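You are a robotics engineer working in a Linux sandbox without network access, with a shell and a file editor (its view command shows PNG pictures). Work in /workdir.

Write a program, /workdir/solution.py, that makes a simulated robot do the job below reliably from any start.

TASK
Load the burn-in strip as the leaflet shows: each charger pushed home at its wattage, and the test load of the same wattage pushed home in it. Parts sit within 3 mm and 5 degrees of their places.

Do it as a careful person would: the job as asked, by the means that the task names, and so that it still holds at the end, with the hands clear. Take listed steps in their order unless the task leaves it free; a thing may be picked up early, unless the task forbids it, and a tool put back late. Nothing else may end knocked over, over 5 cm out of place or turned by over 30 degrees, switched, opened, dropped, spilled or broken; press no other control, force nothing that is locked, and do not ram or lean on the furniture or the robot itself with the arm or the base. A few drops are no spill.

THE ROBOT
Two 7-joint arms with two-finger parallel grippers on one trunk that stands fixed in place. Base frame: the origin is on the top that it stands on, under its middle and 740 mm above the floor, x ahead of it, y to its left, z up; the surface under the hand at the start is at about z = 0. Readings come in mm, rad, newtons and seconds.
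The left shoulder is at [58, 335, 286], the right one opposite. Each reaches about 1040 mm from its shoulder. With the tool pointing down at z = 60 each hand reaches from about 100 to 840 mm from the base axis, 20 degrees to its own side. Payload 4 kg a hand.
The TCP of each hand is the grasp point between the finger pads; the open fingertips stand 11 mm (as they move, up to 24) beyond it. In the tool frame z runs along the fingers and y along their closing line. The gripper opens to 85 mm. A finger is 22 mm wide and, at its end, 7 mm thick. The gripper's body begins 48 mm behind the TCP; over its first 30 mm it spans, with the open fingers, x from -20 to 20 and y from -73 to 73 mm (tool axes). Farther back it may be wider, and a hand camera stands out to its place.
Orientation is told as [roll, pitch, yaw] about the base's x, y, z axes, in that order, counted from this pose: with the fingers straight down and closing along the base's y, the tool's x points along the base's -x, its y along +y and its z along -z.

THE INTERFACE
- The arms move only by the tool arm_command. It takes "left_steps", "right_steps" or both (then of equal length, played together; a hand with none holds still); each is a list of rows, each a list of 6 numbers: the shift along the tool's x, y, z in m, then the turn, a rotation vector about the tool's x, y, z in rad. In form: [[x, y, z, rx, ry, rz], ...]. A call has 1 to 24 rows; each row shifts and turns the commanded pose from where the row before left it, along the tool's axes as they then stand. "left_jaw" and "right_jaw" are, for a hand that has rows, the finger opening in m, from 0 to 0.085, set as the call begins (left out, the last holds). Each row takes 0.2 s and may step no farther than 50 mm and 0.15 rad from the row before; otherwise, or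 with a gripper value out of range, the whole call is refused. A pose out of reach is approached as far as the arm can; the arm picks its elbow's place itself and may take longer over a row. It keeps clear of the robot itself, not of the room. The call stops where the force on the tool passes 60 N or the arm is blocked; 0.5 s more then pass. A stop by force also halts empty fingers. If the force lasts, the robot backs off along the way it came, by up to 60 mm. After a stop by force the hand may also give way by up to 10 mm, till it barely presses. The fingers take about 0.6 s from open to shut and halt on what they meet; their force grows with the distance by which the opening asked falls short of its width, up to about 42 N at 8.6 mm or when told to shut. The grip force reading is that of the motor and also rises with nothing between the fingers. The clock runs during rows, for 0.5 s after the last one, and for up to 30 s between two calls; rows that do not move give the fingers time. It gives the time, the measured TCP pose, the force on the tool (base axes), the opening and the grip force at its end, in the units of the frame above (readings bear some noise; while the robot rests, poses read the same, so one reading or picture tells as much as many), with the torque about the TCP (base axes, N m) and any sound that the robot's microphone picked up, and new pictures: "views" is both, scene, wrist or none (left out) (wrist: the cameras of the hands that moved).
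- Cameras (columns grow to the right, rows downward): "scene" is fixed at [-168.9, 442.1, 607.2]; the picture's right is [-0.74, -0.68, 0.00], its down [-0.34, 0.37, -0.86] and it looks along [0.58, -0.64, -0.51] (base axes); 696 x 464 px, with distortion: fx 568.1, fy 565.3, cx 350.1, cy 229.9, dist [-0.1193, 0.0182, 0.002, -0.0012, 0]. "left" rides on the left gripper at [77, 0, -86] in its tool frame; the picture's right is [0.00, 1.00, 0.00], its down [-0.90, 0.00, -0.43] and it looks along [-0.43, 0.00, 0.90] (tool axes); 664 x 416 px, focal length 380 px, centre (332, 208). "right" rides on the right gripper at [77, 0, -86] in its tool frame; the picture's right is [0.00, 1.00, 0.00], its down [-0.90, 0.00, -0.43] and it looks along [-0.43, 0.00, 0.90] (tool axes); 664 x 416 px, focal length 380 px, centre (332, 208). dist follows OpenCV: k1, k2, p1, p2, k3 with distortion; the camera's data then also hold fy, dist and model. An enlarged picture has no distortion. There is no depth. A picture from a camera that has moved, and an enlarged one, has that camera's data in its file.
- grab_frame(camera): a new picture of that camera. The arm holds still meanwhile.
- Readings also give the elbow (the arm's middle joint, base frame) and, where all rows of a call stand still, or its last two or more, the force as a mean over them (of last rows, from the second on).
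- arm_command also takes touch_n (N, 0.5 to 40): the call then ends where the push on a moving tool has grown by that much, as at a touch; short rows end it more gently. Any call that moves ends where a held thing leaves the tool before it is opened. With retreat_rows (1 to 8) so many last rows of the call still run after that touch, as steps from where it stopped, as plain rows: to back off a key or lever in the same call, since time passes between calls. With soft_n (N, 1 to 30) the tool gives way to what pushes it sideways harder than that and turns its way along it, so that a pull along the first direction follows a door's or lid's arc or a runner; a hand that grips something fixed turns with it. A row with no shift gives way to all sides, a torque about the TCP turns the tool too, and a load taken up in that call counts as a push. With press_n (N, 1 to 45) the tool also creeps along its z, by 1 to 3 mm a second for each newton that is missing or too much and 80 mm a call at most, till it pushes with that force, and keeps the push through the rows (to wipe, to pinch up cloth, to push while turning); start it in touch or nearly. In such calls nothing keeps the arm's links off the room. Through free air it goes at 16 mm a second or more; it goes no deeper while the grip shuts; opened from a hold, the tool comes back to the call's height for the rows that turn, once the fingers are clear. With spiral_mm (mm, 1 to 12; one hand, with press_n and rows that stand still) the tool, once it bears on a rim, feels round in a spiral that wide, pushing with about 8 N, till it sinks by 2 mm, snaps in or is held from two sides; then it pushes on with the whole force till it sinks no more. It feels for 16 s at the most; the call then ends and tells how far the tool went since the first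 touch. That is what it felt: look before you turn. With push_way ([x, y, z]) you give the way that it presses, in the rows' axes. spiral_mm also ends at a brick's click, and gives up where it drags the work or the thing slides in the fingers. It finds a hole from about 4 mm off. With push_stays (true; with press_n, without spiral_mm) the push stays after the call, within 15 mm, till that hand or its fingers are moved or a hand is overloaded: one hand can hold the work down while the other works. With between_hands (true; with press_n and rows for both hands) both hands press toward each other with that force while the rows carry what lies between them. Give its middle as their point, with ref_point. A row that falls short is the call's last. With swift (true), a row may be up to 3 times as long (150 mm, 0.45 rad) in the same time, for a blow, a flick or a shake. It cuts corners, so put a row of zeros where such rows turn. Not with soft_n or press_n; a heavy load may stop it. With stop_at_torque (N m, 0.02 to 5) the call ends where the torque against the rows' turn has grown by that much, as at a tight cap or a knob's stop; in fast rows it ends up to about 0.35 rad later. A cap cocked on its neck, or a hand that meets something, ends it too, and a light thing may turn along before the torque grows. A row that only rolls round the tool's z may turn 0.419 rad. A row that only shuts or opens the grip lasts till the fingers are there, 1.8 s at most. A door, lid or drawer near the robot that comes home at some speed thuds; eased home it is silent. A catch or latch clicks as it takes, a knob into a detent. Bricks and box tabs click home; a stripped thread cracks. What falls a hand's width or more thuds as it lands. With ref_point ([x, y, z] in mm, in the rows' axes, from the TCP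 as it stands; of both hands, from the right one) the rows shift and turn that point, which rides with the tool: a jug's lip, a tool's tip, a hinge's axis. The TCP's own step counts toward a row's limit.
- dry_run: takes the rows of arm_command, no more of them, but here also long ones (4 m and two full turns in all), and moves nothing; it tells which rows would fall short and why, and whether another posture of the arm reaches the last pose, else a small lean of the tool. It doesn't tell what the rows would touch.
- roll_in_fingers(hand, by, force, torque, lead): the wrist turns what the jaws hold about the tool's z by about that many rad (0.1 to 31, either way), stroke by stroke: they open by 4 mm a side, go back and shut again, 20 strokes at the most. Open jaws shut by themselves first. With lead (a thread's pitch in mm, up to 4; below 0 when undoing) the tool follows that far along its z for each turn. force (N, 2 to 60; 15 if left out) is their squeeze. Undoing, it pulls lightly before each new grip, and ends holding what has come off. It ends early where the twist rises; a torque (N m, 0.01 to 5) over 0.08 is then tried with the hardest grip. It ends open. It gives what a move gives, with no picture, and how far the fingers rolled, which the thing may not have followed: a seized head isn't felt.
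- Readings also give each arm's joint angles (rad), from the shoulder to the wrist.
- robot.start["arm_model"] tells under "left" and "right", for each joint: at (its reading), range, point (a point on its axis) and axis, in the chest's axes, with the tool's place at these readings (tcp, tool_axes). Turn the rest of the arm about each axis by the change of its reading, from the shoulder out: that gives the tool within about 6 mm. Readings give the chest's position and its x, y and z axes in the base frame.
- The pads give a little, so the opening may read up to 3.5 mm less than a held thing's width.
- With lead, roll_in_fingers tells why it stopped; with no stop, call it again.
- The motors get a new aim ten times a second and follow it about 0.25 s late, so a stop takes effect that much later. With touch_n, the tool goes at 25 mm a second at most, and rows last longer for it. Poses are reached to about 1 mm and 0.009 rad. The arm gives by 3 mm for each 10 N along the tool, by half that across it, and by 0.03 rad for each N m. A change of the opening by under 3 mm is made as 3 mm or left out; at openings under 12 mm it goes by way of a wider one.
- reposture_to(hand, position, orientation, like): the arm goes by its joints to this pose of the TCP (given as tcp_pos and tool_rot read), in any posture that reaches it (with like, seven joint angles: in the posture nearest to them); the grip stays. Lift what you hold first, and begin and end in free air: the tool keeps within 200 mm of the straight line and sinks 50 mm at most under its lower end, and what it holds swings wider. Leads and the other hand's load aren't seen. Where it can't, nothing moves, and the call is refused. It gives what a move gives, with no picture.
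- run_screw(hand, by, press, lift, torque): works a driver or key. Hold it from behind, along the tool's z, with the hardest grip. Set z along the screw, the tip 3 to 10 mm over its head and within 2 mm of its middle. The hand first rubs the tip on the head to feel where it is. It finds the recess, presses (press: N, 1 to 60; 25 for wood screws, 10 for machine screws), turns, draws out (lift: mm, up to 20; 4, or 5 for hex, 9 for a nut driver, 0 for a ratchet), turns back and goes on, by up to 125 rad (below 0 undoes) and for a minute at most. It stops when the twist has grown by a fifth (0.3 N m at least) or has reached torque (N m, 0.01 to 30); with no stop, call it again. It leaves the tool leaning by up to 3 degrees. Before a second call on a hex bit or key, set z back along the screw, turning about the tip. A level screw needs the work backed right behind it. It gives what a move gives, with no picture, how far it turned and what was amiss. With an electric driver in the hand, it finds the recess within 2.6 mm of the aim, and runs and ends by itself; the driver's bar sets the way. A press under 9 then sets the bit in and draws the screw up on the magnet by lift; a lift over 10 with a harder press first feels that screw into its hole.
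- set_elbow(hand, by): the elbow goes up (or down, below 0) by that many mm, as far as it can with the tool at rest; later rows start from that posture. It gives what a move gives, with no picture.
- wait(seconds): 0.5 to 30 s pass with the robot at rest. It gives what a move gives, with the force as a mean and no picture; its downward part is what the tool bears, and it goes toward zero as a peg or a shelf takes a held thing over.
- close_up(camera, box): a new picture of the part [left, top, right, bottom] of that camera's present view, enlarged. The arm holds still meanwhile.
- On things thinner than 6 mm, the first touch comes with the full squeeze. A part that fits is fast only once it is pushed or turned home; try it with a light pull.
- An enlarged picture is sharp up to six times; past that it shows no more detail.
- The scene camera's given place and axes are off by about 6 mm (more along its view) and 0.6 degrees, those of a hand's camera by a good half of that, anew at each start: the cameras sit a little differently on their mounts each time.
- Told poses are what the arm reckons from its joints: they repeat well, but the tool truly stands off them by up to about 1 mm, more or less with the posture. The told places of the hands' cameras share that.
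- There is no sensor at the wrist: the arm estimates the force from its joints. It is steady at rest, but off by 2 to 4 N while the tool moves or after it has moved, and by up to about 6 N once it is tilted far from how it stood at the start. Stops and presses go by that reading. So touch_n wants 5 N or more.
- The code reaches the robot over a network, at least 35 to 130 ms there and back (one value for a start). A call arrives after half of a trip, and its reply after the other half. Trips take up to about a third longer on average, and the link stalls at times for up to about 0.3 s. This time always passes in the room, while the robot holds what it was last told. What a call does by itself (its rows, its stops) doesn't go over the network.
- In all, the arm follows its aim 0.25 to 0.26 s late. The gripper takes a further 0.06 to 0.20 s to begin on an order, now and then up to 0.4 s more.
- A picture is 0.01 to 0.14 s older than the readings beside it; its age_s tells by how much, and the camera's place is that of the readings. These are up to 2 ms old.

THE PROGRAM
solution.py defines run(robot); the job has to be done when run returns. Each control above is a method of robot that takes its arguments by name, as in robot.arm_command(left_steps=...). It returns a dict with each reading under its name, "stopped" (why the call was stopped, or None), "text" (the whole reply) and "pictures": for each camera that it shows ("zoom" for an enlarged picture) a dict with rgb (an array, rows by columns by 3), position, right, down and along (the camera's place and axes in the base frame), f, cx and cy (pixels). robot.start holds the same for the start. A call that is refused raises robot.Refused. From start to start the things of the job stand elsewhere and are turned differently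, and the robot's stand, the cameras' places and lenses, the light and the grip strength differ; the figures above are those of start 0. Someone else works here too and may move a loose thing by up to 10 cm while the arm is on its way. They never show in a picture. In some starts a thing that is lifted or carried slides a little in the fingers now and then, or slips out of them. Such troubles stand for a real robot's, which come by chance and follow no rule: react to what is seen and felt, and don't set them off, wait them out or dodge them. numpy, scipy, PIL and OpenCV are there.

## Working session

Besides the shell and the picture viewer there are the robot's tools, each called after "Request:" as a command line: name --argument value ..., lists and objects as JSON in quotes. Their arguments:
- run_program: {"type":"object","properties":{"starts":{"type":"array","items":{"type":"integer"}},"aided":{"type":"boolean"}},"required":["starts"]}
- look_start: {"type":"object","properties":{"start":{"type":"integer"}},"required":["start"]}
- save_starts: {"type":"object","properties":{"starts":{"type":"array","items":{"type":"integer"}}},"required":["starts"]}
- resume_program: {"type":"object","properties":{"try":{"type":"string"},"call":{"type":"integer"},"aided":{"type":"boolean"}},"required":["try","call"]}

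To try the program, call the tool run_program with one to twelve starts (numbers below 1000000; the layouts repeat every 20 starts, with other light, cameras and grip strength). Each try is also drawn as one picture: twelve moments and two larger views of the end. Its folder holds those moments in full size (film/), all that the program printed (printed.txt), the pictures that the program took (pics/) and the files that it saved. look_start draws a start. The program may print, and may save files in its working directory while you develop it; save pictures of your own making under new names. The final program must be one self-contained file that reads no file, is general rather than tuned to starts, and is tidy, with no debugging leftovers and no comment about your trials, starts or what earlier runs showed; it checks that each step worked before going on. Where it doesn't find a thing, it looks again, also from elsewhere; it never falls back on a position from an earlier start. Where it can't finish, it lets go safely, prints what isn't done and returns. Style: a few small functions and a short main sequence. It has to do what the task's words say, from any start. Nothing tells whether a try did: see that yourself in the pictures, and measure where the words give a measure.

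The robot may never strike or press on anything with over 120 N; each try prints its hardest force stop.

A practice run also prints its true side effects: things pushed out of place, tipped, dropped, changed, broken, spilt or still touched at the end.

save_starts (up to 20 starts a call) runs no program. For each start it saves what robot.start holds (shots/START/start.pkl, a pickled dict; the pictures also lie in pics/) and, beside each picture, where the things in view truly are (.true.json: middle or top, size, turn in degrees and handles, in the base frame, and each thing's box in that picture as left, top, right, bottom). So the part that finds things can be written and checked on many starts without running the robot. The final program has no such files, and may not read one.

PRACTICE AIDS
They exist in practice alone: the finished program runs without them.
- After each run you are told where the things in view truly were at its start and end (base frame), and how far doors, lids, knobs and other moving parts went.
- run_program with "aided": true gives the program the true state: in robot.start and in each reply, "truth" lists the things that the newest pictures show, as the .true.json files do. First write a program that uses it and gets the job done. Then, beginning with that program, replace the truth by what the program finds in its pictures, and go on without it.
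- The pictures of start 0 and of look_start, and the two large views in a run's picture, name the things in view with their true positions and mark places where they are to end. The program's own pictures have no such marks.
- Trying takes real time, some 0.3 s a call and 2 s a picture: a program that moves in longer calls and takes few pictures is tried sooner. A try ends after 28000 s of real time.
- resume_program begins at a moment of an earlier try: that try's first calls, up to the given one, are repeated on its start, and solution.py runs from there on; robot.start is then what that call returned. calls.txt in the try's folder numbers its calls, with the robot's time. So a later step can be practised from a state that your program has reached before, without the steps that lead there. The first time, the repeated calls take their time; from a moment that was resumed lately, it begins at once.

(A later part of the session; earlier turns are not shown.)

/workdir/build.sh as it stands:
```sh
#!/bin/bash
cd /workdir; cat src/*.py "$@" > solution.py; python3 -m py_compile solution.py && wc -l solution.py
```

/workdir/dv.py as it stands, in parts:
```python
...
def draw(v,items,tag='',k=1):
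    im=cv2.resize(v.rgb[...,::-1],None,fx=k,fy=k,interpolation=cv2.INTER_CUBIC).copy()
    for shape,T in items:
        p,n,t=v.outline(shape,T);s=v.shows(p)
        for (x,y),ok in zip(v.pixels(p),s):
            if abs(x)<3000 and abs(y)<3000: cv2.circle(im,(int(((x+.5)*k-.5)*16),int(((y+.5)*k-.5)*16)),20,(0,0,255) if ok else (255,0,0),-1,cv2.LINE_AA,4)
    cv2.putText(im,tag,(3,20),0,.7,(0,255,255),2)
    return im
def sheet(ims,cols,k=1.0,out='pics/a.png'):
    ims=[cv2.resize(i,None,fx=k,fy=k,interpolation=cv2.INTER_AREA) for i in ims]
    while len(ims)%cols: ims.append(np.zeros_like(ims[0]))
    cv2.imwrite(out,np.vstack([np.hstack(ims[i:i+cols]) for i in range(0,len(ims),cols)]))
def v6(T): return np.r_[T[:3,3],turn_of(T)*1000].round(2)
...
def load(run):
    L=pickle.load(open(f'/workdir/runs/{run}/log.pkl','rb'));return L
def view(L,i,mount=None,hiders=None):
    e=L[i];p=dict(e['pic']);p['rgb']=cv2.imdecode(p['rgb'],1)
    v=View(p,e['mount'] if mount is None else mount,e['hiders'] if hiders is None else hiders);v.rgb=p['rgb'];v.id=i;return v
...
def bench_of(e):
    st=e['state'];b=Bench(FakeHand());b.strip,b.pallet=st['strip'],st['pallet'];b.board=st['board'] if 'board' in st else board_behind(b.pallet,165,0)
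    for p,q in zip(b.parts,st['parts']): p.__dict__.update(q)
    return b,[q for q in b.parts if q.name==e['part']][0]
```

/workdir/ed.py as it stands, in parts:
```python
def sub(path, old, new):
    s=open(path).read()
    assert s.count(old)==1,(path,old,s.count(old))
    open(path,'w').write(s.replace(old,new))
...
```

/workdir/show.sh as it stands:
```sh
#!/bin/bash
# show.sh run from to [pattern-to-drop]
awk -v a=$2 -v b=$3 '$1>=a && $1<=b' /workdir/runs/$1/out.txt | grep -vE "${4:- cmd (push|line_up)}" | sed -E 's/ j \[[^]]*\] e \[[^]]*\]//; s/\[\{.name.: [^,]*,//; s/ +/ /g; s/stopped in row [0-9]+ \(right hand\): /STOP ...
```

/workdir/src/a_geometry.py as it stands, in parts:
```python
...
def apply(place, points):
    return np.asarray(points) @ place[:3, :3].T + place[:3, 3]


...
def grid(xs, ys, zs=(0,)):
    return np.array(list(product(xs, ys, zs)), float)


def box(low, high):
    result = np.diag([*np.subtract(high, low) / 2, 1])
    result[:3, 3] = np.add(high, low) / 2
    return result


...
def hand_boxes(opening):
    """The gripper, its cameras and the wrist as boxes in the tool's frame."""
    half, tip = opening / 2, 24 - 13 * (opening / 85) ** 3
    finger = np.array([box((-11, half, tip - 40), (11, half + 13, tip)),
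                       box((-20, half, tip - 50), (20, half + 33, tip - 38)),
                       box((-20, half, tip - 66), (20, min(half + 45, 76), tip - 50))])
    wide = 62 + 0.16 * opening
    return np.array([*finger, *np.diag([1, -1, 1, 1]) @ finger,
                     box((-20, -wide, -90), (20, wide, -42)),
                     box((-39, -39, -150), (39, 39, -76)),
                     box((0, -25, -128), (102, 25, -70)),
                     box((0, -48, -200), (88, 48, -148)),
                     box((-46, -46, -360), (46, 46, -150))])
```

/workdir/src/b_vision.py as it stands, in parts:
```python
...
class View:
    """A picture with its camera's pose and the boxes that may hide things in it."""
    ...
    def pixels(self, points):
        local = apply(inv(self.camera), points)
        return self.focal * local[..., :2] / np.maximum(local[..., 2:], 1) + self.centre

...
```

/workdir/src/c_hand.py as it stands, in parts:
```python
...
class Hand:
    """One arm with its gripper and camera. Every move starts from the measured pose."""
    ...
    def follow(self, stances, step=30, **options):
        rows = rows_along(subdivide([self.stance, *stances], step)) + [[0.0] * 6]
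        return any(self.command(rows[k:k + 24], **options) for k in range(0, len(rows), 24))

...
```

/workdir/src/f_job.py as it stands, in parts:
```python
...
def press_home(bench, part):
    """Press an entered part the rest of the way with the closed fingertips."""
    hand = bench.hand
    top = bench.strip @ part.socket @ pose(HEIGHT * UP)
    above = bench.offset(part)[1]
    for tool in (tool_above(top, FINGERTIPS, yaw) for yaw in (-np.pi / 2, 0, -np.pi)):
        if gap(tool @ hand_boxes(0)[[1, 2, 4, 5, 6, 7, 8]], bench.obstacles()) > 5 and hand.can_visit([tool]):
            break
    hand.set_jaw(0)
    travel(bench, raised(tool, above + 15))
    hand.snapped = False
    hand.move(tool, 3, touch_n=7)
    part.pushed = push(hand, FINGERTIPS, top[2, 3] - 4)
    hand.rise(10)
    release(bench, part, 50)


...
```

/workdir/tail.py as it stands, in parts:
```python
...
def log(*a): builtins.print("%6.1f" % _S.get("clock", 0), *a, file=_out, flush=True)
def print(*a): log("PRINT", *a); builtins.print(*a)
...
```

```bash
cd /workdir && cat > t22.py <<'EOF'
from dv import *
import sys,os
L=load('015_start33');L44=load('015_start44');L40=load('015_start40')
ims=[]
for LL,name in ((L,'pink'),(L,'green'),(L44,'silver'),(L44,'pink'),(L40,'orange')):
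    es=[e for e in LL if e['kind']=='examine' and name in e['part'] and e['score']>.56]
    e=es[-1];b,p=bench_of(e)
    rel=inv(b.pallet)@e['place']
    print(name,apply(rel,p.shape.middle).round(1),'x',rel[:3,0].round(2),'y',rel[:3,1].round(2),'z',rel[:3,2].round(2),'board',v6(inv(b.pallet)@b.board),'pallet',v6(b.pallet))
    for i in e['views'][:3]:
        v=view(LL,i);ims.append(draw(v,[(p.shape,e['place'])],name))
sheet(ims,3,.6)
for e in L:
    if e['kind']=='view' and e['truth']:
        for t in e['truth']:
            if 'gold' in str(t.get('name')): g=(t['centre'],t.get('tilt'))
print('gold',g)
EOF
python3 t22.py; ls runs/015_start33; cat runs/015_start33/printed.txt | tail -25 | cut -c1-200
```

```text
pink [138.2   6.6   2.9] x [ 1.   -0.04 -0.  ] y [ 0.   -0.01  1.  ] z [-0.04 -1.   -0.01] board [ 174.45   33.89  -11.97   33.54  469.39 -139.72] pallet [ 330.24 -201.22   12.      0.      0.     -2.01]
green [136.1 -99.3   8.8] x [-1. -0.  0.] y [-0.  1. -0.] z [-0. -0. -1.] board [ 174.3    33.91  -11.97   33.67  469.38 -140.25] pallet [ 330.41 -201.34   12.      0.      0.     -1.47]
silver [143.2  74.7  -3.2] x [0.   0.02 1.  ] y [ 0.75 -0.66  0.02] z [ 0.66  0.75 -0.02] board [181.   -72.78 -11.98   6.   470.18 -24.18] pallet [328.69 -50.41  12.     0.     0.     1.29]
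pink [148.6 -55.9   9.6] x [ 0.96 -0.29  0.  ] y [-0.29 -0.96  0.01] z [-0.   -0.01 -1.  ] board [181.19 -72.8  -11.98   6.01 470.18 -24.19] pallet [328.49 -50.39  12.     0.     0.     1.31]
orange [  40.  -245.2   12.2] x [-1. -0.  0.] y [0.   0.02 1.  ] z [-0.    1.   -0.02] board [165.98 -82.57 -11.97  13.46 470.1  -57.49] pallet [ 330.26 -150.19   12.      0.      0.     -0.46]
gold ([399.0, -24.0, 38.0], 180)
calls.txt
film
film.png
log.pkl
out.txt
pics
printed.txt
solution.py
45 W pink charger: the fingers met something on the way down
45 W pink charger: the fingers met something on the way down
45 W pink charger: the fingers met something on the way down
45 W pink charger: the fingers met something on the way down
65 W green charger: practice drop
65 W green charger: the fingers have no room to take it
65 W green charger: the fingers have no room to take it
65 W green charger: the fingers have no room to take it
65 W green charger: the fingers have no room to take it
65 W green charger: the fingers have no room to take it
65 W green charger: the fingers have no room to take it
65 W green charger: the fingers have no room to take it
65 W green charger: the fingers have no room to take it
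65 W green charger: the fingers have no room to take it
65 W green charger: the fingers have no room to take it
65 W green charger: the fingers have no room to take it
65 W green charger: the fingers have no room to take it
65 W green charger: the fingers have no room to take it
65 W green charger: the fingers have no room to take it
65 W green charger: the fingers have no room to take it
65 W green charger: the fingers have no room to take it
65 W green charger: the fingers have no room to take it
65 W green charger: the fingers have no room to take it
65 W green charger: the fingers have no room to take it
Not done: 12 W gold test load, 45 W pink charger, 45 W purple test load, 65 W green charger, 65 W orange test load
```

View /workdir/pics/a.png

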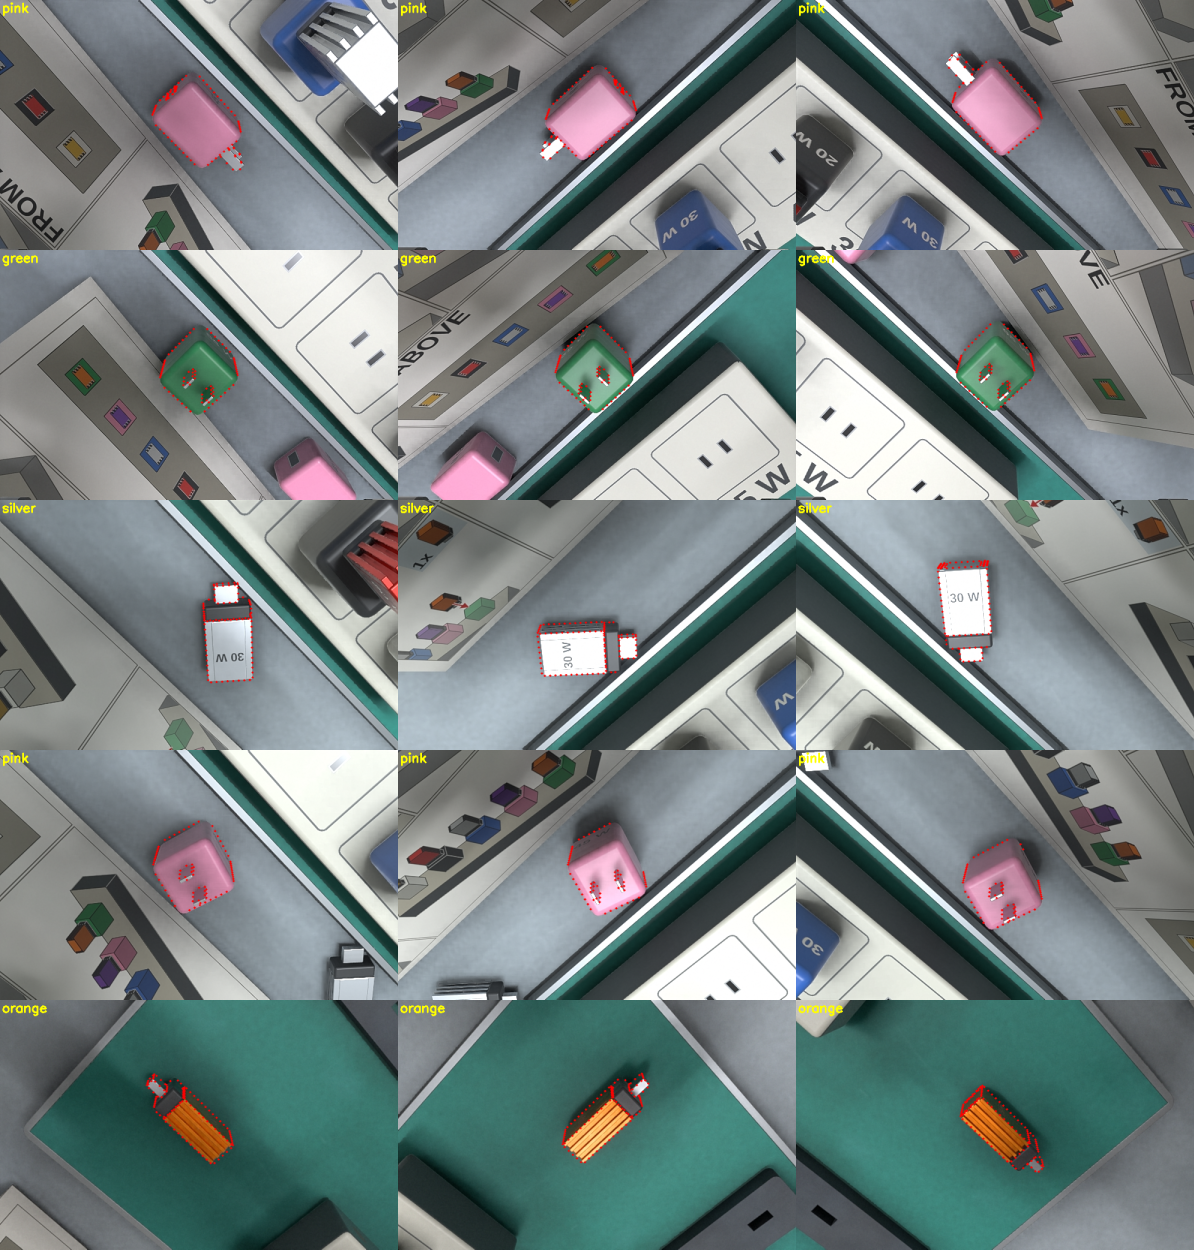

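```bash
cd /workdir && grep -n "PLAN 45 W pink" runs/015_start33/out.txt | sed -n 2,3p | cut -c1-200; t=$(grep "PLAN 45 W pink" runs/015_start33/out.txt | sed -n 2p | awk '{print $1}'); W=210 ./show.sh 015_start33 $t $(python3 -c "print($t+25)") "dry" | head -14; echo; t=$(grep "PLAN 65 W orange" runs/015_start40/out.txt | sed -n 5p | awk '{print $1}'); W=210 ./show.sh 015_start40 $t $(python3 -c "print($t+25)") "dry" | head -14;  t=$(grep "PLAN 65 W orange" runs/015_start40/out.txt | sed -n 2p | awk '{print $1}'); W=210 ./show.sh 015_start40 $t $(python3 -c "print($t+18)") "dry" | head -10
```

```text
717:1490.0 PLAN 45 W pink charger w 58 74 cover 0.39 [ 467.48 -186.96   35.12   -0.01   -0.17   -3.19] [365.95  36.95  46.88   0.12   0.12  -0.79] kind 2 15s
741:1563.1 PLAN 45 W pink charger w 58 74 cover 0.39 [ 467.67 -186.7    35.09   -0.01   -0.17   -3.19] [365.87  36.99  46.88   0.12   0.12  -0.79] kind 2 14s
1490.0 cmd travel r 13 [ 464.9 -202.1 170. ] [ 0. 0. -0.78] F [ 1.2 -0.6 -1. ] 85.2
1490.0 match examine CHARGER views [357, 358, 359, 360] 0.81 [ 469.5 -174. 15.4 1578.7 -35.8 -35. ] 14.9s
1490.0 match examine CHARGER views [357, 358, 359, 360] 0.81 [ 469.4 -174. 15.4 1578. -35.6 -33.5] 0.4s
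1490.0 EXAMINE spot [ 465.17 -201.6 36. ] 0.81 [ 468.87 -187.02 15.3 ] axis [-0.04 -1. -0.01] 'centre': [469.0, -187.0, 15.0], 'size': [30.0, 32.0, 58.0], 'yaw': 89.0, 'tilt': 90, 'foot_top_z': [0.0, 30.0]}]
1490.0 PLAN 45 W pink charger w 58 74 cover 0.39 [ 467.48 -186.96 35.12 -0.01 -0.17 -3.19] [365.95 36.95 46.88 0.12 0.12 -0.79] kind 2 15s
1506.2 cmd set_jaw r 2 [ 464.9 -202.1 170.1] [ 0. -0. -0.78] F [ 1.2 -0.6 -0.9] 74.4
1511.6 cmd travel r 23 [ 466.8 -186.8 80. ] [-0. 0.17 3.09] F [ 1. 1.7 -2.3] 74.4
1511.6 match sight CHARGER views [365] 0.94 [ 469.3 -173.7 15. 1566.6 -30.8 -41.6] 0.1s
1512.8 cmd pick r 2 [ 467.5 -186.8 74.7] [0. 0.17 3.09] F [ 0.7 -0.6 -0.1] 74.4
1514.3 cmd pick r 9 [ 468.2 -185.6 64.2] [0. 0.16 3.1 ] F [-0.5 -1.1 1.3] 74.4 STOP the force on the tool changed by as much as was asked; the commanded pose now l
1514.3 PRINT 45 W pink charger: the fingers met something on the way down

1698.4 cmd release r 4 [ 369.6 -390.5 87.8] [ 0. -0. -1.57] F [ 1.9 0.4 -2.4] 30.8
1698.4 RELEASE 65 W orange test load [152.87 -72.01 90. ]
1698.4 PLAN 65 W orange test load w 14.5 30.5 cover 0.22 [ 370.09 -391.42 45.66 -0.79 -0. -4.71] [354.72 109.99 49.66 -0.56 -0.56 -0.79] kind 1 9s
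1702.8 cmd set_jaw r 2 [ 369.7 -390.6 87.6] [ 0. -0. -1.57] F [ 1.9 0.4 -2.4] 30.8
1708.3 cmd travel r 24 [ 370.4 -390.9 87.3] [0.37 0.55 2.22] F [ 1. -0.6 -1.3] 30.8
1710.1 cmd travel r 6 [ 370.6 -390.4 90.7] [0. 0.79 1.57] F [ 1.4 -0.3 0.3] 30.8
1710.1 match sight LOAD views [381] 0.90 [ 370.5 -420.1 23.7 -1562.7 -2. 1.8] 0.1s
1711.3 cmd pick r 2 [ 370.2 -392. 86. ] [-0. 0.78 1.57] F [1.5 1.6 0.6] 30.8
1713.6 cmd pick r 10 [ 370.3 -392.2 59.9] [-0.01 0.76 1.56] F [ 2. -1. 1.] 30.8 STOP the force on the tool changed by as much as was asked; the commanded pose now l
1713.6 PRINT 65 W orange test load: the fingers met something on the way down
1719.6 cmd let_go r 10 [ 371.1 -390.1 189.8] [-0. 0.77 1.57] F [ 1.1 -0.7 -1. ] 30.8
1721.2 cmd set_jaw r 2 [ 371.1 -390. 189.8] [-0. 0.77 1.57] F [ 1.1 -0.7 -1. ] 85.2
1293.2 cmd travel r 13 [ 310.2 -235.3 170.3] [-0. 0.01 -0.79] F [ 0.5 0.8 -2. ] 84.8
1293.2 match examine LOAD views [336, 337, 338, 339] 0.76 [ 314.6 -259.6 24.9 105.9 -2192.5 -2150.6] 33.9s
1293.2 match examine LOAD views [336, 337, 338, 339] 0.76 [ 314.6 -259.6 24.9 105.9 -2192.8 -2150.5] 0.4s
1293.2 EXAMINE spot [ 310.16 -235.35 36. ] 0.76 [ 312.97 -243.16 24.55] axis [-0.1 1. -0.02] 'centre': [313.0, -243.0, 24.0], 'size': [24.0, 15.0, 51.0], 'yaw': 1.0, 'tilt': 90, 'foot_top_z': [12.0, 36.0]}]
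1293.2 PLAN 65 W orange test load w 51 67 cover 1.00 [ 312.97 -243.16 35.39 -0. -0. 0.1 ] [364.3 88.82 35. -0. -0. -0.79] kind 2 269s
```

```bash
cd /workdir && grep -E "cmd pick r (9|10) .*stopped" runs/015_start33/out.txt | cut -c1-330 | sed -E 's/ +/ /g; s/the force.*//' | head -6; grep -E "cmd pick .*stopped" runs/015_start40/out.txt | cut -c1-330 | sed -E 's/ +/ /g; s/the force.*//'| head -8; echo; grep -hE "cmd pick .*stopped" runs/01[45]*/out.txt | sed -E 's/ +/ /g; s/the force.*//' | grep -vE "\[ 46[78]\.|\[ 37[01]\.[0-9] -39" | head; python3 - <<'EOF'
import pickle
s=pickle.load(open(__import__('glob').glob('/workdir/shots/*/start.pkl')[0],'rb'))
print([j['range'] for j in s['arm_model']['right']['joints']] if 'joints' in s['arm_model']['right'] else s['arm_model']['right'])
EOF
```

```text
1514.3 cmd pick r 9 [ 468.2 -185.6 64.2] [0. 0.16 3.1 ] F [-0.5 -1.1 1.3] 74.4 j [ 0.3 0.6 -0.2 2. 0.4 0.4 -0.8] e [ 285. -278. 638.] stopped in row 5 (right hand): 
1586.8 cmd pick r 9 [ 467.8 -185.2 64.6] [0.01 0.17 3.09] F [ 0.5 0.7 -1.4] 74.4 j [-0.1 0.7 -0.7 2. 1. 0.6 -1.3] e [ 323. -356. 613.] stopped in row 4 (right hand): 
1658.7 cmd pick r 9 [ 466.9 -186.5 64.6] [0.01 0.17 3.1 ] F [ 1.3 -1.6 0.7] 74.4 j [-0.1 0.7 -0.7 2. 1. 0.6 -1.3] e [ 326. -364. 610.] stopped in row 5 (right hand): 
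1731.7 cmd pick r 9 [ 467.5 -186.2 64.5] [0.01 0.17 3.1 ] F [1. 0.4 0.3] 74.4 j [-0.1 0.7 -0.7 2. 1. 0.6 -1.3] e [ 326. -365. 610.] stopped in row 4 (right hand): 
1804.6 cmd pick r 10 [ 468. -186.4 64.2] [0.01 0.16 3.1 ] F [ 2.2 -0.3 1.9] 74.4 j [-0.1 0.7 -0.7 2. 1. 0.6 -1.3] e [ 327. -365. 609.] stopped in row 5 (right hand): 
1877.5 cmd pick r 9 [ 466.4 -186.6 64.5] [0.01 0.17 3.1 ] F [ 0.1 0.2 -0.2] 74.4 j [-0.1 0.7 -0.7 2. 1. 0.6 -1.3] e [ 325. -364. 611.] stopped in row 5 (right hand): 
1713.6 cmd pick r 10 [ 370.3 -392.2 59.9] [-0.01 0.76 1.56] F [ 2. -1. 1.] 30.8 j [-1.9 -1.6 -1.5 2.2 -1.1 1.1 -0.7] e [181. 72. 256.] stopped in row 8 (right hand): 
1797.9 cmd pick r 9 [ 370.6 -391.8 60.8] [-0.01 0.77 1.57] F [ 1.1 -1.6 1.4] 30.8 j [-1.9 -1.7 -1.4 2.2 -1.1 1.1 -0.7] e [180. 71. 243.] stopped in row 7 (right hand): 
1881.1 cmd pick r 10 [ 370.4 -392.6 60.1] [-0.02 0.77 1.56] F [ 0.7 -1.3 1. ] 30.8 j [-1.9 -1.7 -1.4 2.2 -1.1 1.1 -0.7] e [179. 71. 234.] stopped in row 8 (right hand): 
1966.2 cmd pick r 9 [ 370. -392.5 61.3] [-0. 0.78 1.57] F [1.5 0. 0.1] 30.8 j [-1.9 -1.7 -1.4 2.2 -1.1 1.1 -0.7] e [179. 70. 234.] stopped in row 7 (right hand): 
2050.6 cmd pick r 10 [ 370.9 -392.7 58.5] [-0.01 0.76 1.57] F [ 1.4 -1.7 1.4] 30.8 j [-1.9 -1.7 -1.4 2.2 -1.1 1.1 -0.7] e [183. 69. 237.] stopped in row 9 (right hand): 
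2134.3 cmd pick r 10 [ 370.6 -392.1 60.8] [0. 0.77 1.58] F [-0.4 -0.9 1.6] 30.4 j [-1.9 -1.7 -1.4 2.2 -1.1 1.1 -0.7] e [181. 71. 244.] stopped in row 8 (right hand): 
2219.2 cmd pick r 10 [ 370.9 -392.3 59.9] [-0.01 0.77 1.57] F [ 1.3 -0.2 1.4] 30.8 j [-1.9 -1.7 -1.5 2.2 -1.1 1.1 -0.7] e [179. 72. 245.] stopped in row 8 (right hand): 
2302.6 cmd pick r 10 [ 370.5 -391.9 59.5] [-0.02 0.76 1.56] F [ 0.3 -0.4 0.7] 30.4 j [-1.9 -1.7 -1.4 2.2 -1.1 1.1 -0.7] e [180. 71. 241.] stopped in row 8 (right hand): 

 430.6 cmd pick r 5 [ 263.3 -360.3 95.7] [-0. 0.17 -0. ] F [ 0.3 -0.3 0.2] 0.0 j [-0.8 0.4 -0.8 2.4 0.5 0.7 2.7] e [ 183. -456. 668.] stopped in row 5 (right hand): the held thing left the tool; the commanded pose is now the measured one
1658.7 cmd pick r 9 [ 466.9 -186.5 64.6] [0.01 0.17 3.1 ] F [ 1.3 -1.6 0.7] 74.4 j [-0.1 0.7 -0.7 2. 1. 0.6 -1.3] e [ 326. -364. 610.] stopped in row 5 (right hand): 
1877.5 cmd pick r 9 [ 466.4 -186.6 64.5] [0.01 0.17 3.1 ] F [ 0.1 0.2 -0.2] 74.4 j [-0.1 0.7 -0.7 2. 1. 0.6 -1.3] e [ 325. -364. 611.] stopped in row 5 (right hand): 
1966.2 cmd pick r 9 [ 370. -392.5 61.3] [-0. 0.78 1.57] F [1.5 0. 0.1] 30.8 j [-1.9 -1.7 -1.4 2.2 -1.1 1.1 -0.7] e [179. 70. 234.] stopped in row 7 (right hand): 
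 182.6 cmd pick r 6 [319.3 147.4 100.8] [0. 0.01 1.57] F [ 2.2 -1.1 -0.2] 0.0 j [-1.5 -1.1 -1.9 1.4 -1. 1.3 -1.9] e [ 36. 38. 488.] stopped in row 5 (right hand): the held thing left the tool; the commanded pose is now the measured one
{'at': [-0.71855, 0.47176, -1.55387, 1.54741, 0.47229, 1.58266, 2.31378], 'range': [[-3.05433, 3.05433], [-2.19911, 2.19911], [-3.05433, 3.05433], [0.03491, 2.53073], [-3.05433, 3.05433], [-2.04204, 2.04204], [-3.05433, 3.05433]], 'point': [[60.0, -330.0, -128.3], [56.5, -334.0, 0.0], [124.2, -401.8, 187.4], [192.0, -460.9, 377.7], [329.0, -303.7, 383.4], [400.6, -225.7, 384.8], [400.7, -225.5, 217.3]], 'axis': [[0.0, 0.0, 1.0], [0.6582, 0.7528, 0.0], [-0.3421, 0.2991, -0.8908], [-0.6594, 0.599, 0.4544], [-0.6773, -0.7356, -0.0131], [-0.7357, 0.6773, -0.0005], [-0.0012, -0.0006, 1.0]], 'slides': [False, False, False, False, False, False, False], 'tcp': [400.8, -225.4, 75.3], 'tool_axes': [[-1.0, 0.0011, -0.0012], [0.0011, 1.0, 0.0006], [0.0012, 0.0006, -1.0]]}
```

```bash
cd /workdir && ls runs/015_start40/film | head -20; python3 - <<'EOF'
import cv2,glob,numpy as np
fs=sorted(glob.glob('/workdir/runs/015_start40/film/*'))
ims=[cv2.imread(f) for f in fs if f.endswith(('png','jpg'))]
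print([i.shape for i in ims])
sel=[cv2.resize(i,(696,464)) for i in ims[5:11]]
cv2.imwrite('/workdir/pics/a.png',np.vstack([np.hstack(sel[k:k+2]) for k in (0,2,4)]))
EOF
```

```text
00_0s.png
01_55s.png
02_160s.png
03_261s.png
04_419s.png
05_660s.png
06_1020s.png
07_1256s.png
08_1546s.png
09_1902s.png
10_2620s.png
11_2987s.png
[(400, 640, 3), (400, 640, 3), (400, 640, 3), (400, 640, 3), (400, 640, 3), (400, 640, 3), (400, 640, 3), (400, 640, 3), (400, 640, 3), (400, 640, 3), (400, 640, 3), (400, 640, 3)]
```

View /workdir/pics/a.png

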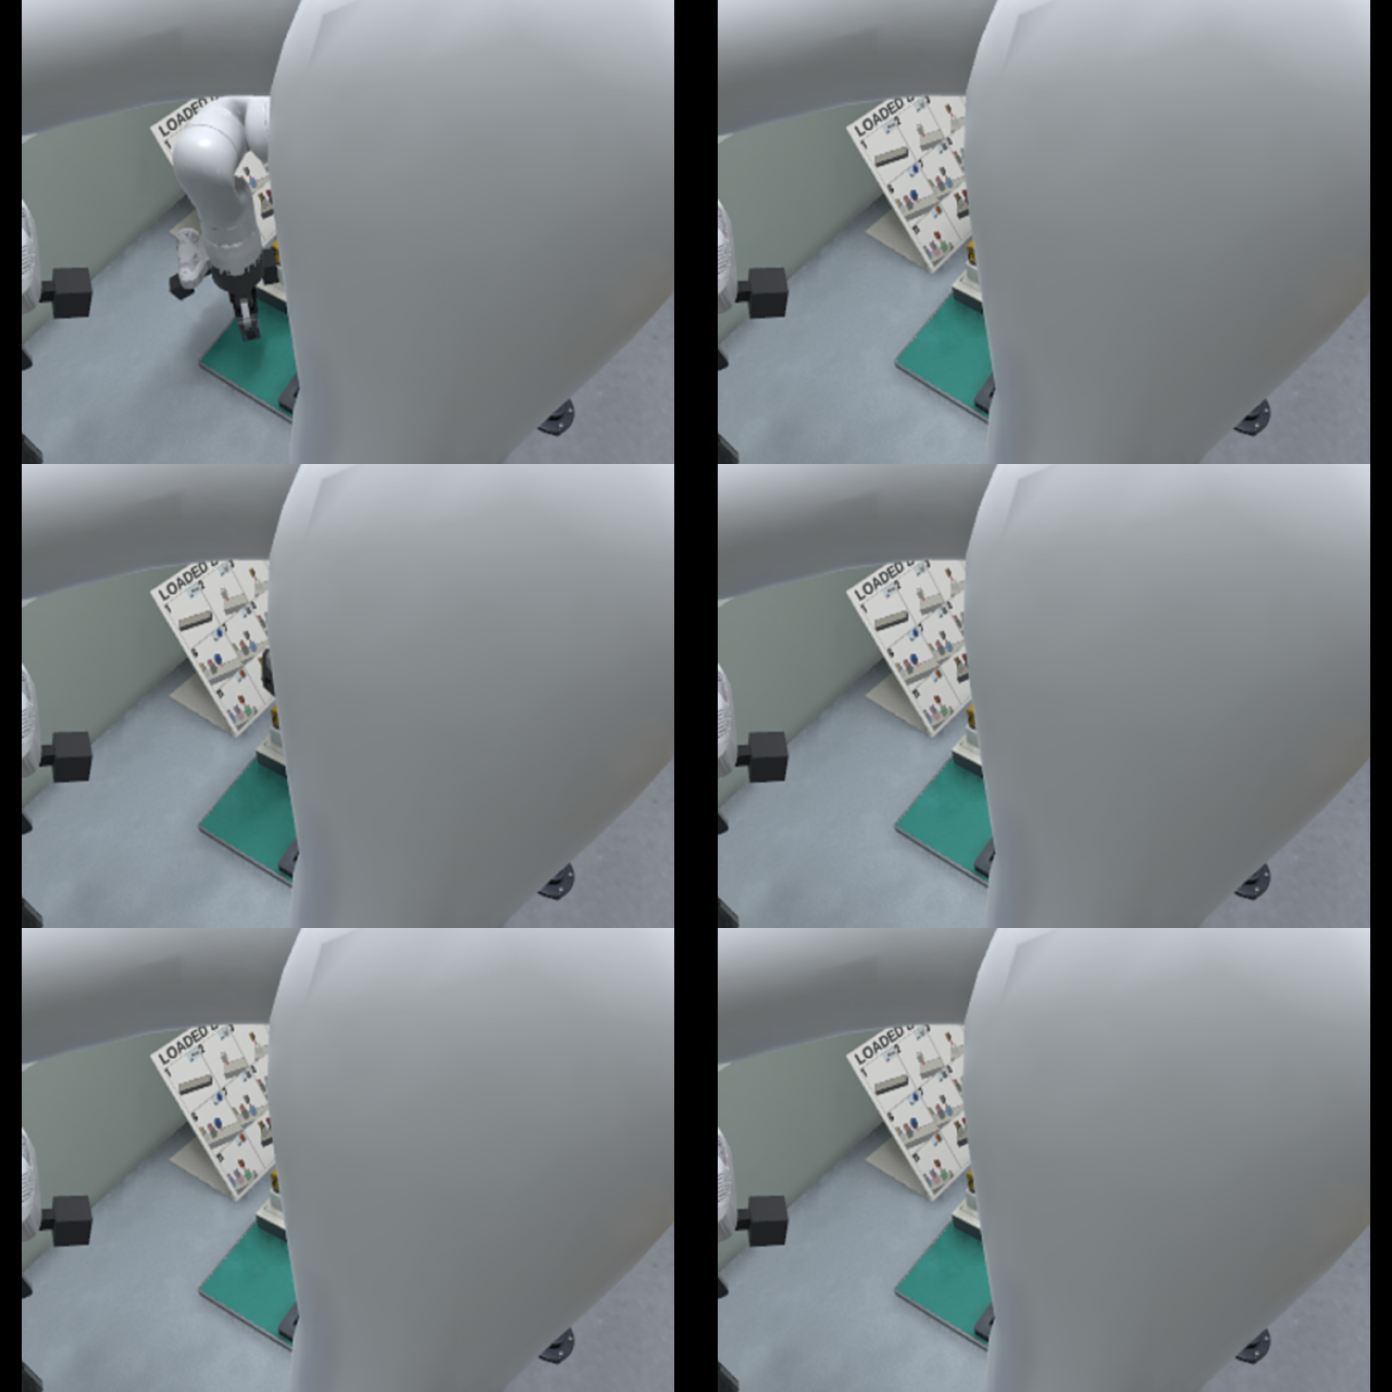

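```bash
cd /workdir && ls runs | head -30 | tr '\n' ' '; python3 - <<'EOF'
import cv2,glob,numpy as np
a=cv2.imread('/workdir/runs/015_start40/film/05_660s.png')[170:310,130:270]
b=cv2.imread('/workdir/start0/pics/000_scene.png')
cv2.imwrite('/workdir/pics/a.png',np.hstack([cv2.resize(a,(464,464),interpolation=cv2.INTER_CUBIC),b]))
EOF
```

```text
002_start1 004_start0 005_start0 006_start0 007_start1 007_start10 007_start11 007_start12 007_start2 007_start3 007_start4 007_start5 007_start6 007_start7 007_start8 007_start9 008_start7 009_start7 010_start9 011_start9 012_start1 012_start5 013_start0 013_start13 013_start6 014_start20 014_start21 014_start22 014_start23 014_start24 
```

View /workdir/pics/a.png

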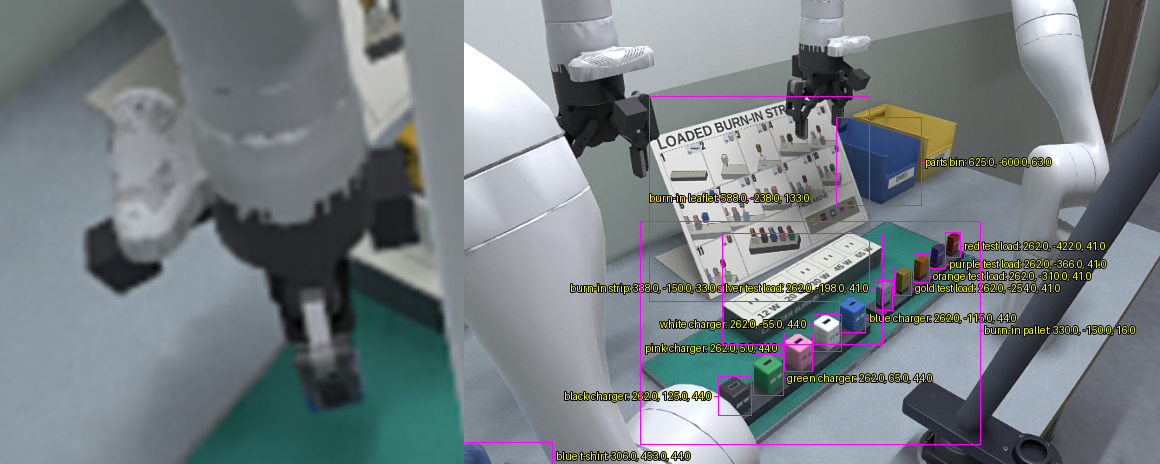

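```bash
cd /workdir && cat > probe.py <<'EOF'

import pickle
def run(robot):
    hand = Hand(robot, "left"); out = []
    for yaw in (0.75, -0.05, -0.85, -1.6, -2.4, -3.15, -3.95):
        hand.follow([np.array([330, 50, 260, 0, 0, yaw])], 45)
        hand.follow([np.array([330, 50, 260, 0, 0, yaw])], 45)
        s = robot.start["pictures"]["scene"]
        q = apply(hand.place, (0, 0, -90)) - np.array(s["position"])
        u, v = s["f"] * (q @ s["right"]) / (q @ s["along"]) + s["cx"], s["f"] * (q @ s["down"]) / (q @ s["along"]) + s["cy"]
        r = robot.close_up(camera="scene", box=[u - 150, max(v - 100, 0), u + 150, max(v - 100, 0) + 200])
        out.append((hand.place, hand.opening, r["pictures"]["zoom"]))
    pickle.dump(out, open("hand.pkl", "wb"))
EOF
./build.sh probe.py
```

```text
1139 solution.py
```

Request:
run_program --starts '[0]' --aided true

```text
start 0: the program ran to its end; ended at 18 s after 21 calls; force stops 0; side effects: none; picture: runs/016_start0/film.png
truly, at the start (base frame, mm): white charger middle [262.0, -55.0, 44.0], turned -90.0 degrees; gold test load middle [262.0, -254.0, 41.0], turned -90.0 degrees; black charger middle [262.0, 125.0, 44.0], turned -90.0 degrees; red test load middle [262.0, -422.0, 41.0], turned -90.0 degrees; blue charger middle [262.0, -115.0, 44.0], turned -90.0 degrees; silver test load middle [262.0, -198.0, 41.0], turned -90.0 degrees; pink charger middle [262.0, 5.0, 44.0], turned -90.0 degrees; purple test load middle [262.0, -366.0, 41.0], turned -90.0 degrees; green charger middle [262.0, 65.0, 44.0], turned -90.0 degrees; orange test load middle [262.0, -310.0, 41.0], turned -90.0 degrees; burn-in leaflet middle [588.0, -238.0, 133.0], turned -93.0 degrees; burn-in strip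 middle [388.0, -150.0, 33.0], turned -90.0 degrees; burn-in pallet middle [330.0, -150.0, 16.0], turned -90.0 degrees; blue t-shirt middle [306.0, 453.0, 44.0], its own corners (two of the hem, then the upper outer ends) [[213.0, 445.0, 3.0], [317.0, 471.0, 2.0], [226.0, 328.0, 12.0], [239.0, 512.0, 1.0]], the middle of its top edge [416.0, 422.0, 4.0], 12% lying open; parts bin middle [625.0, -600.0, 63.0], turned -90.0 degrees
truly, at the end (base frame, mm): white charger middle [262.0, -55.0, 44.0], turned -90.0 degrees; gold test load middle [262.0, -254.0, 41.0], turned -90.0 degrees; black charger middle [262.0, 125.0, 44.0], turned -90.0 degrees; red test load middle [262.0, -422.0, 41.0], turned -90.0 degrees; blue charger middle [262.0, -115.0, 44.0], turned -90.0 degrees; silver test load middle [262.0, -198.0, 41.0], turned -90.0 degrees; pink charger middle [262.0, 5.0, 44.0], turned -90.0 degrees; purple test load middle [262.0, -366.0, 41.0], turned -90.0 degrees; green charger middle [262.0, 65.0, 44.0], turned -90.0 degrees; orange test load middle [262.0, -310.0, 41.0], turned -90.0 degrees; burn-in leaflet middle [588.0, -238.0, 133.0], turned -93.0 degrees; burn-in strip middle [388.0, -150.0, 33.0], turned -90.0 degrees; burn-in pallet middle [330.0, -150.0, 16.0], turned -90.0 degrees; parts bin middle [625.0, -600.0, 63.0], turned -90.0 degrees
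```

```bash
cd /workdir && cat > t23.py <<'EOF'
from dv import *
import sys
D=pickle.load(open('runs/016_start0/hand.pkl','rb'))
def wire(im,v,B,col):
    c=grid([-1,1],[-1,1],[-1,1])
    for b in B:
        p=v.pixels(apply(b,c))
        for i in range(8):
            for j in range(i):
                if np.abs(c[i]-c[j]).sum()==2: cv2.line(im,tuple(p[i].round().astype(int).tolist()),tuple(p[j].round().astype(int).tolist()),col,1,cv2.LINE_AA)
ims=[]
for T,o,p in D:
    v=View(p,np.eye(4),None);im=np.clip(255*(p['rgb'][...,::-1]/255.)**.6,0,255).astype(np.uint8).copy()
    if len(sys.argv)>1: wire(im,v,T@hand_boxes(o),(0,0,255))
    ims.append(im[:,110:590])
sheet(ims[:6],3)
EOF
python3 t23.py w
```

```text
(no output)
```

View /workdir/pics/a.png

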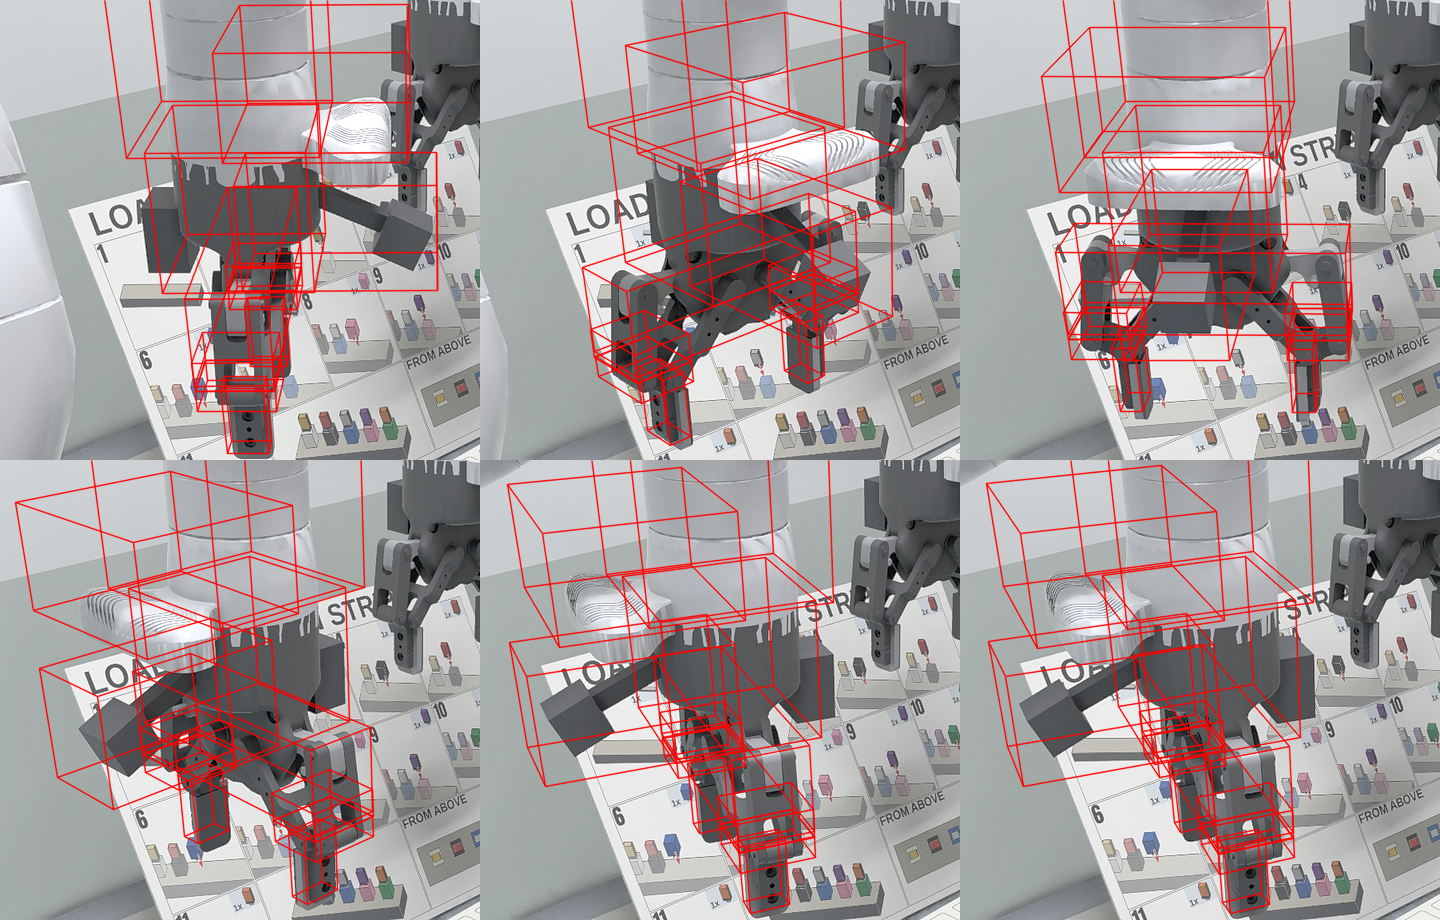

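```bash
cd /workdir && cat ed.py && python3 - <<'EOF'
from ed import *
sub(A,'''                     box((0, -25, -128), (102, 25, -70)),
                     box((0, -48, -200), (88, 48, -148)),
''','''                     box((-57, -16, -128), (0, 16, -78)),
                     box((0, -16, -128), (102, 16, -72)),
                     box((0, -48, -180), (78, 48, -140)),
''')
EOF
sed -i 's/wire(im,v,T@hand_boxes(o),(0,0,255))/wire(im,v,T@hand_boxes(o)[8:11],(0,0,255))/; s/sheet(ims\[:6\],3)/sheet([ims[k][:330] for k in (0,2,4)],3)/' t23.py; python3 t23.py w
```

```text
def sub(path, old, new):
    s=open(path).read()
    assert s.count(old)==1,(path,old,s.count(old))
    open(path,'w').write(s.replace(old,new))
def between(path, a, b, new):
    s=open(path).read()
    i=s.index(a); j=s.index(b,i) if b else len(s)
    open(path,'w').write(s[:i]+new+s[j:])
A,B,C,D,E,F=('src/%s.py'%n for n in 'a_geometry b_vision c_hand d_cell e_find f_job'.split())
```

View /workdir/pics/a.png

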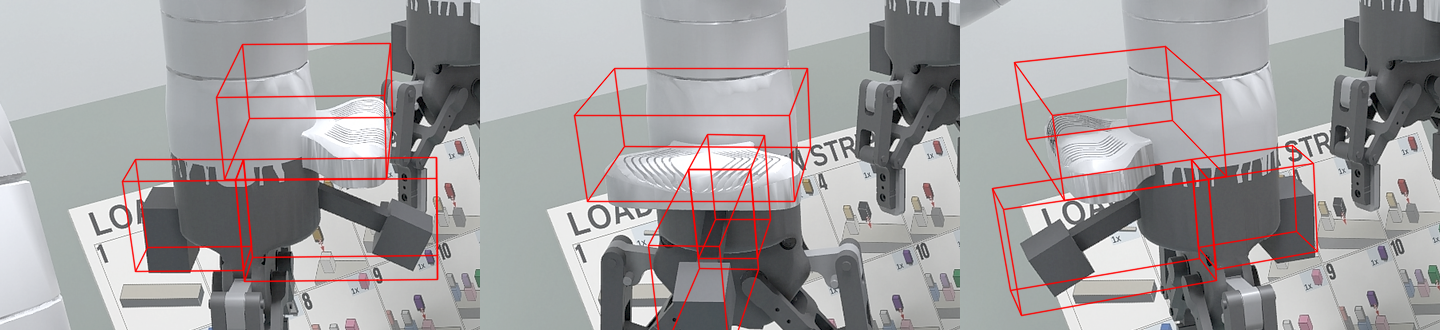

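```bash
cd /workdir && python3 - <<'EOF'
from ed import *
sub(A,'''box((-57, -16, -128), (0, 16, -78))''','''box((-56, -16, -128), (0, 16, -77))''')
sub(A,'''box((0, -48, -180), (78, 48, -140))''','''box((0, -48, -172), (78, 48, -133))''')
sub(F,'''hand_boxes(0)[[1, 2, 4, 5, 6, 7, 8]]''','''np.delete(hand_boxes(0), [0, 3], 0)''')
EOF
python3 summ.py 015_start45 015_start46 | grep -E "##|!" | cut -c1-520; python3 - <<'EOF'
import pickle
L=pickle.load(open('/workdir/runs/015_start46/log.pkl','rb'));last=None
for i,e in enumerate(L):
    if e['kind']=='view' and e['truth']:
        for t in e['truth']:
            if 'leaflet' in str(t.get('name')):
                g=(t['centre'],t.get('yaw'))
                if g!=last: print(i,e['part'],e['tag'],g,e['tool'][:3,3].round());last=g
EOF
```

```text
## 015_start45
28.7 white: P(w32 c.48 0>0) drop[265 18 116 ] x0.82[269 -38 27]z0.0T[270 -38 27]90 P(w32 c.18 10>10 lay) P(w32 c.41 32>58 stand) P(w32 c.48 0>0) !out of the fingers x0.83[284 147 27]z-0.0T[284 148 28]90 P(w30 c.25 32>58 stand) P(w30 c.43 10>10) !not reach its pose x0.82[266 -11 28]z0.0T[265 -12 28]90 P(w58 c.24 0>0 lay) P(w30 c.45 32>58 stand) !out of the fingers x0.82[275 138 28]z-0.0T[275 138 28]90 P(w30 c.45 0>0 lay) P(w30 c.40 32>58 stand) P(w30 c.43 10>10) !not where it was x0.86[322 154 41]z1.0T[322 155 41]0 
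948.4 red: P(w24 c.77 20>20) drop[261 -288 82] x0.74[264 -231 23]z0.0T[264 -231 24]90 P(w51 c.88 10>10 lay) !out of the fingers x0.70[264 -262 24]z0.0T[264 -262 24]90 P(w51 c.76 10>10 lay) P(w14 c.44 32>58 stand) P(w24 c.80 0>0) in push+s
1205.7 blue: P(w32 c.48 0>0) drop[320 -99 116 ] x0.75[439 -214 16]z-0.0T[439 -214 16]90 P(w58 c.72 0>0 lay) P(w30 c.40 32>58 stand) P(w32 c.48 0>0) !not where it was x0.84[308 -345 41]z1.0T[307 -345 41]0 P(w32 c.48 0>0) in push+s
1976.4 orange: P(w24 c.77 20>20) drop[264 -218 118] x0.68[286 -257 19 ]z0.0T[285 -257 20]90 P(w51 c.41 10>10 lay) !out of the fingers x0.66[282 -251 19]z0.0T[282 -251 20]90 P(w51 c.58 10>10 lay) P(w24 c.27 32>58 stand) P(w24 c.80 0>0) in push+s !test loads are home. END real 3670 s
## 015_start46
360.4 black: P(w32 c.48 0>0) drop[264 -189 117 ] x0.85[264 -189 41]z1.0T[264 -189 41]0 P(w32 c.18 0>0 stand) !out of the fingers x0.83[263 -39 26]z-0.0T[263 -39 27]90 P(w58 c.60 0>0 lay) P(w32 c.40 45>45 stand) P(w32 c.48 0>0) in push+s
607.2 red: P(w24 c.76 10>10) !out of the fingers x0.76[263 -406 37]z1.0T[264 -407 38]0 P(w24 c.76 10>10) in push+s
1523.5 orange: P(w24 c.63 20>20) drop[290 -370 148] x0.78[319 -369 78]z1.0T[320 -369 80]0 P(w24 c.64 0>0 stand) !out of the fingers x0.71[249 -374 19]z0.0T[249 -374 20]90 P(w51 c.76 10>10 lay) P(w24 c.27 32>58 stand) !out of the fingers x0.75[253 -489 19]z0.0T[253 -490 20]90 P(w51 c.28 0>0 lay) P(w24 c.25 32>58 stand) !out of the fingers x0.76[230 -499 31]z0.0T[231 -499 32]90 P(w24 c.38 10>10 lay) P(w24 c.25 32>58 stand) P(w24 c.80 0>0) in push+s !test loads are home. END real 3558 s
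0 None first_sight ([517.0, -195.0, 133.0], -90.0) [ 300. -150.  328.]
353 65 W green charger sight ([531.0, -189.0, 133.0], -87.0) [ 320. -496.  112.]
448 65 W orange test load sight ([539.0, -189.0, 133.0], -86.0) [ 320. -496.  104.]
```

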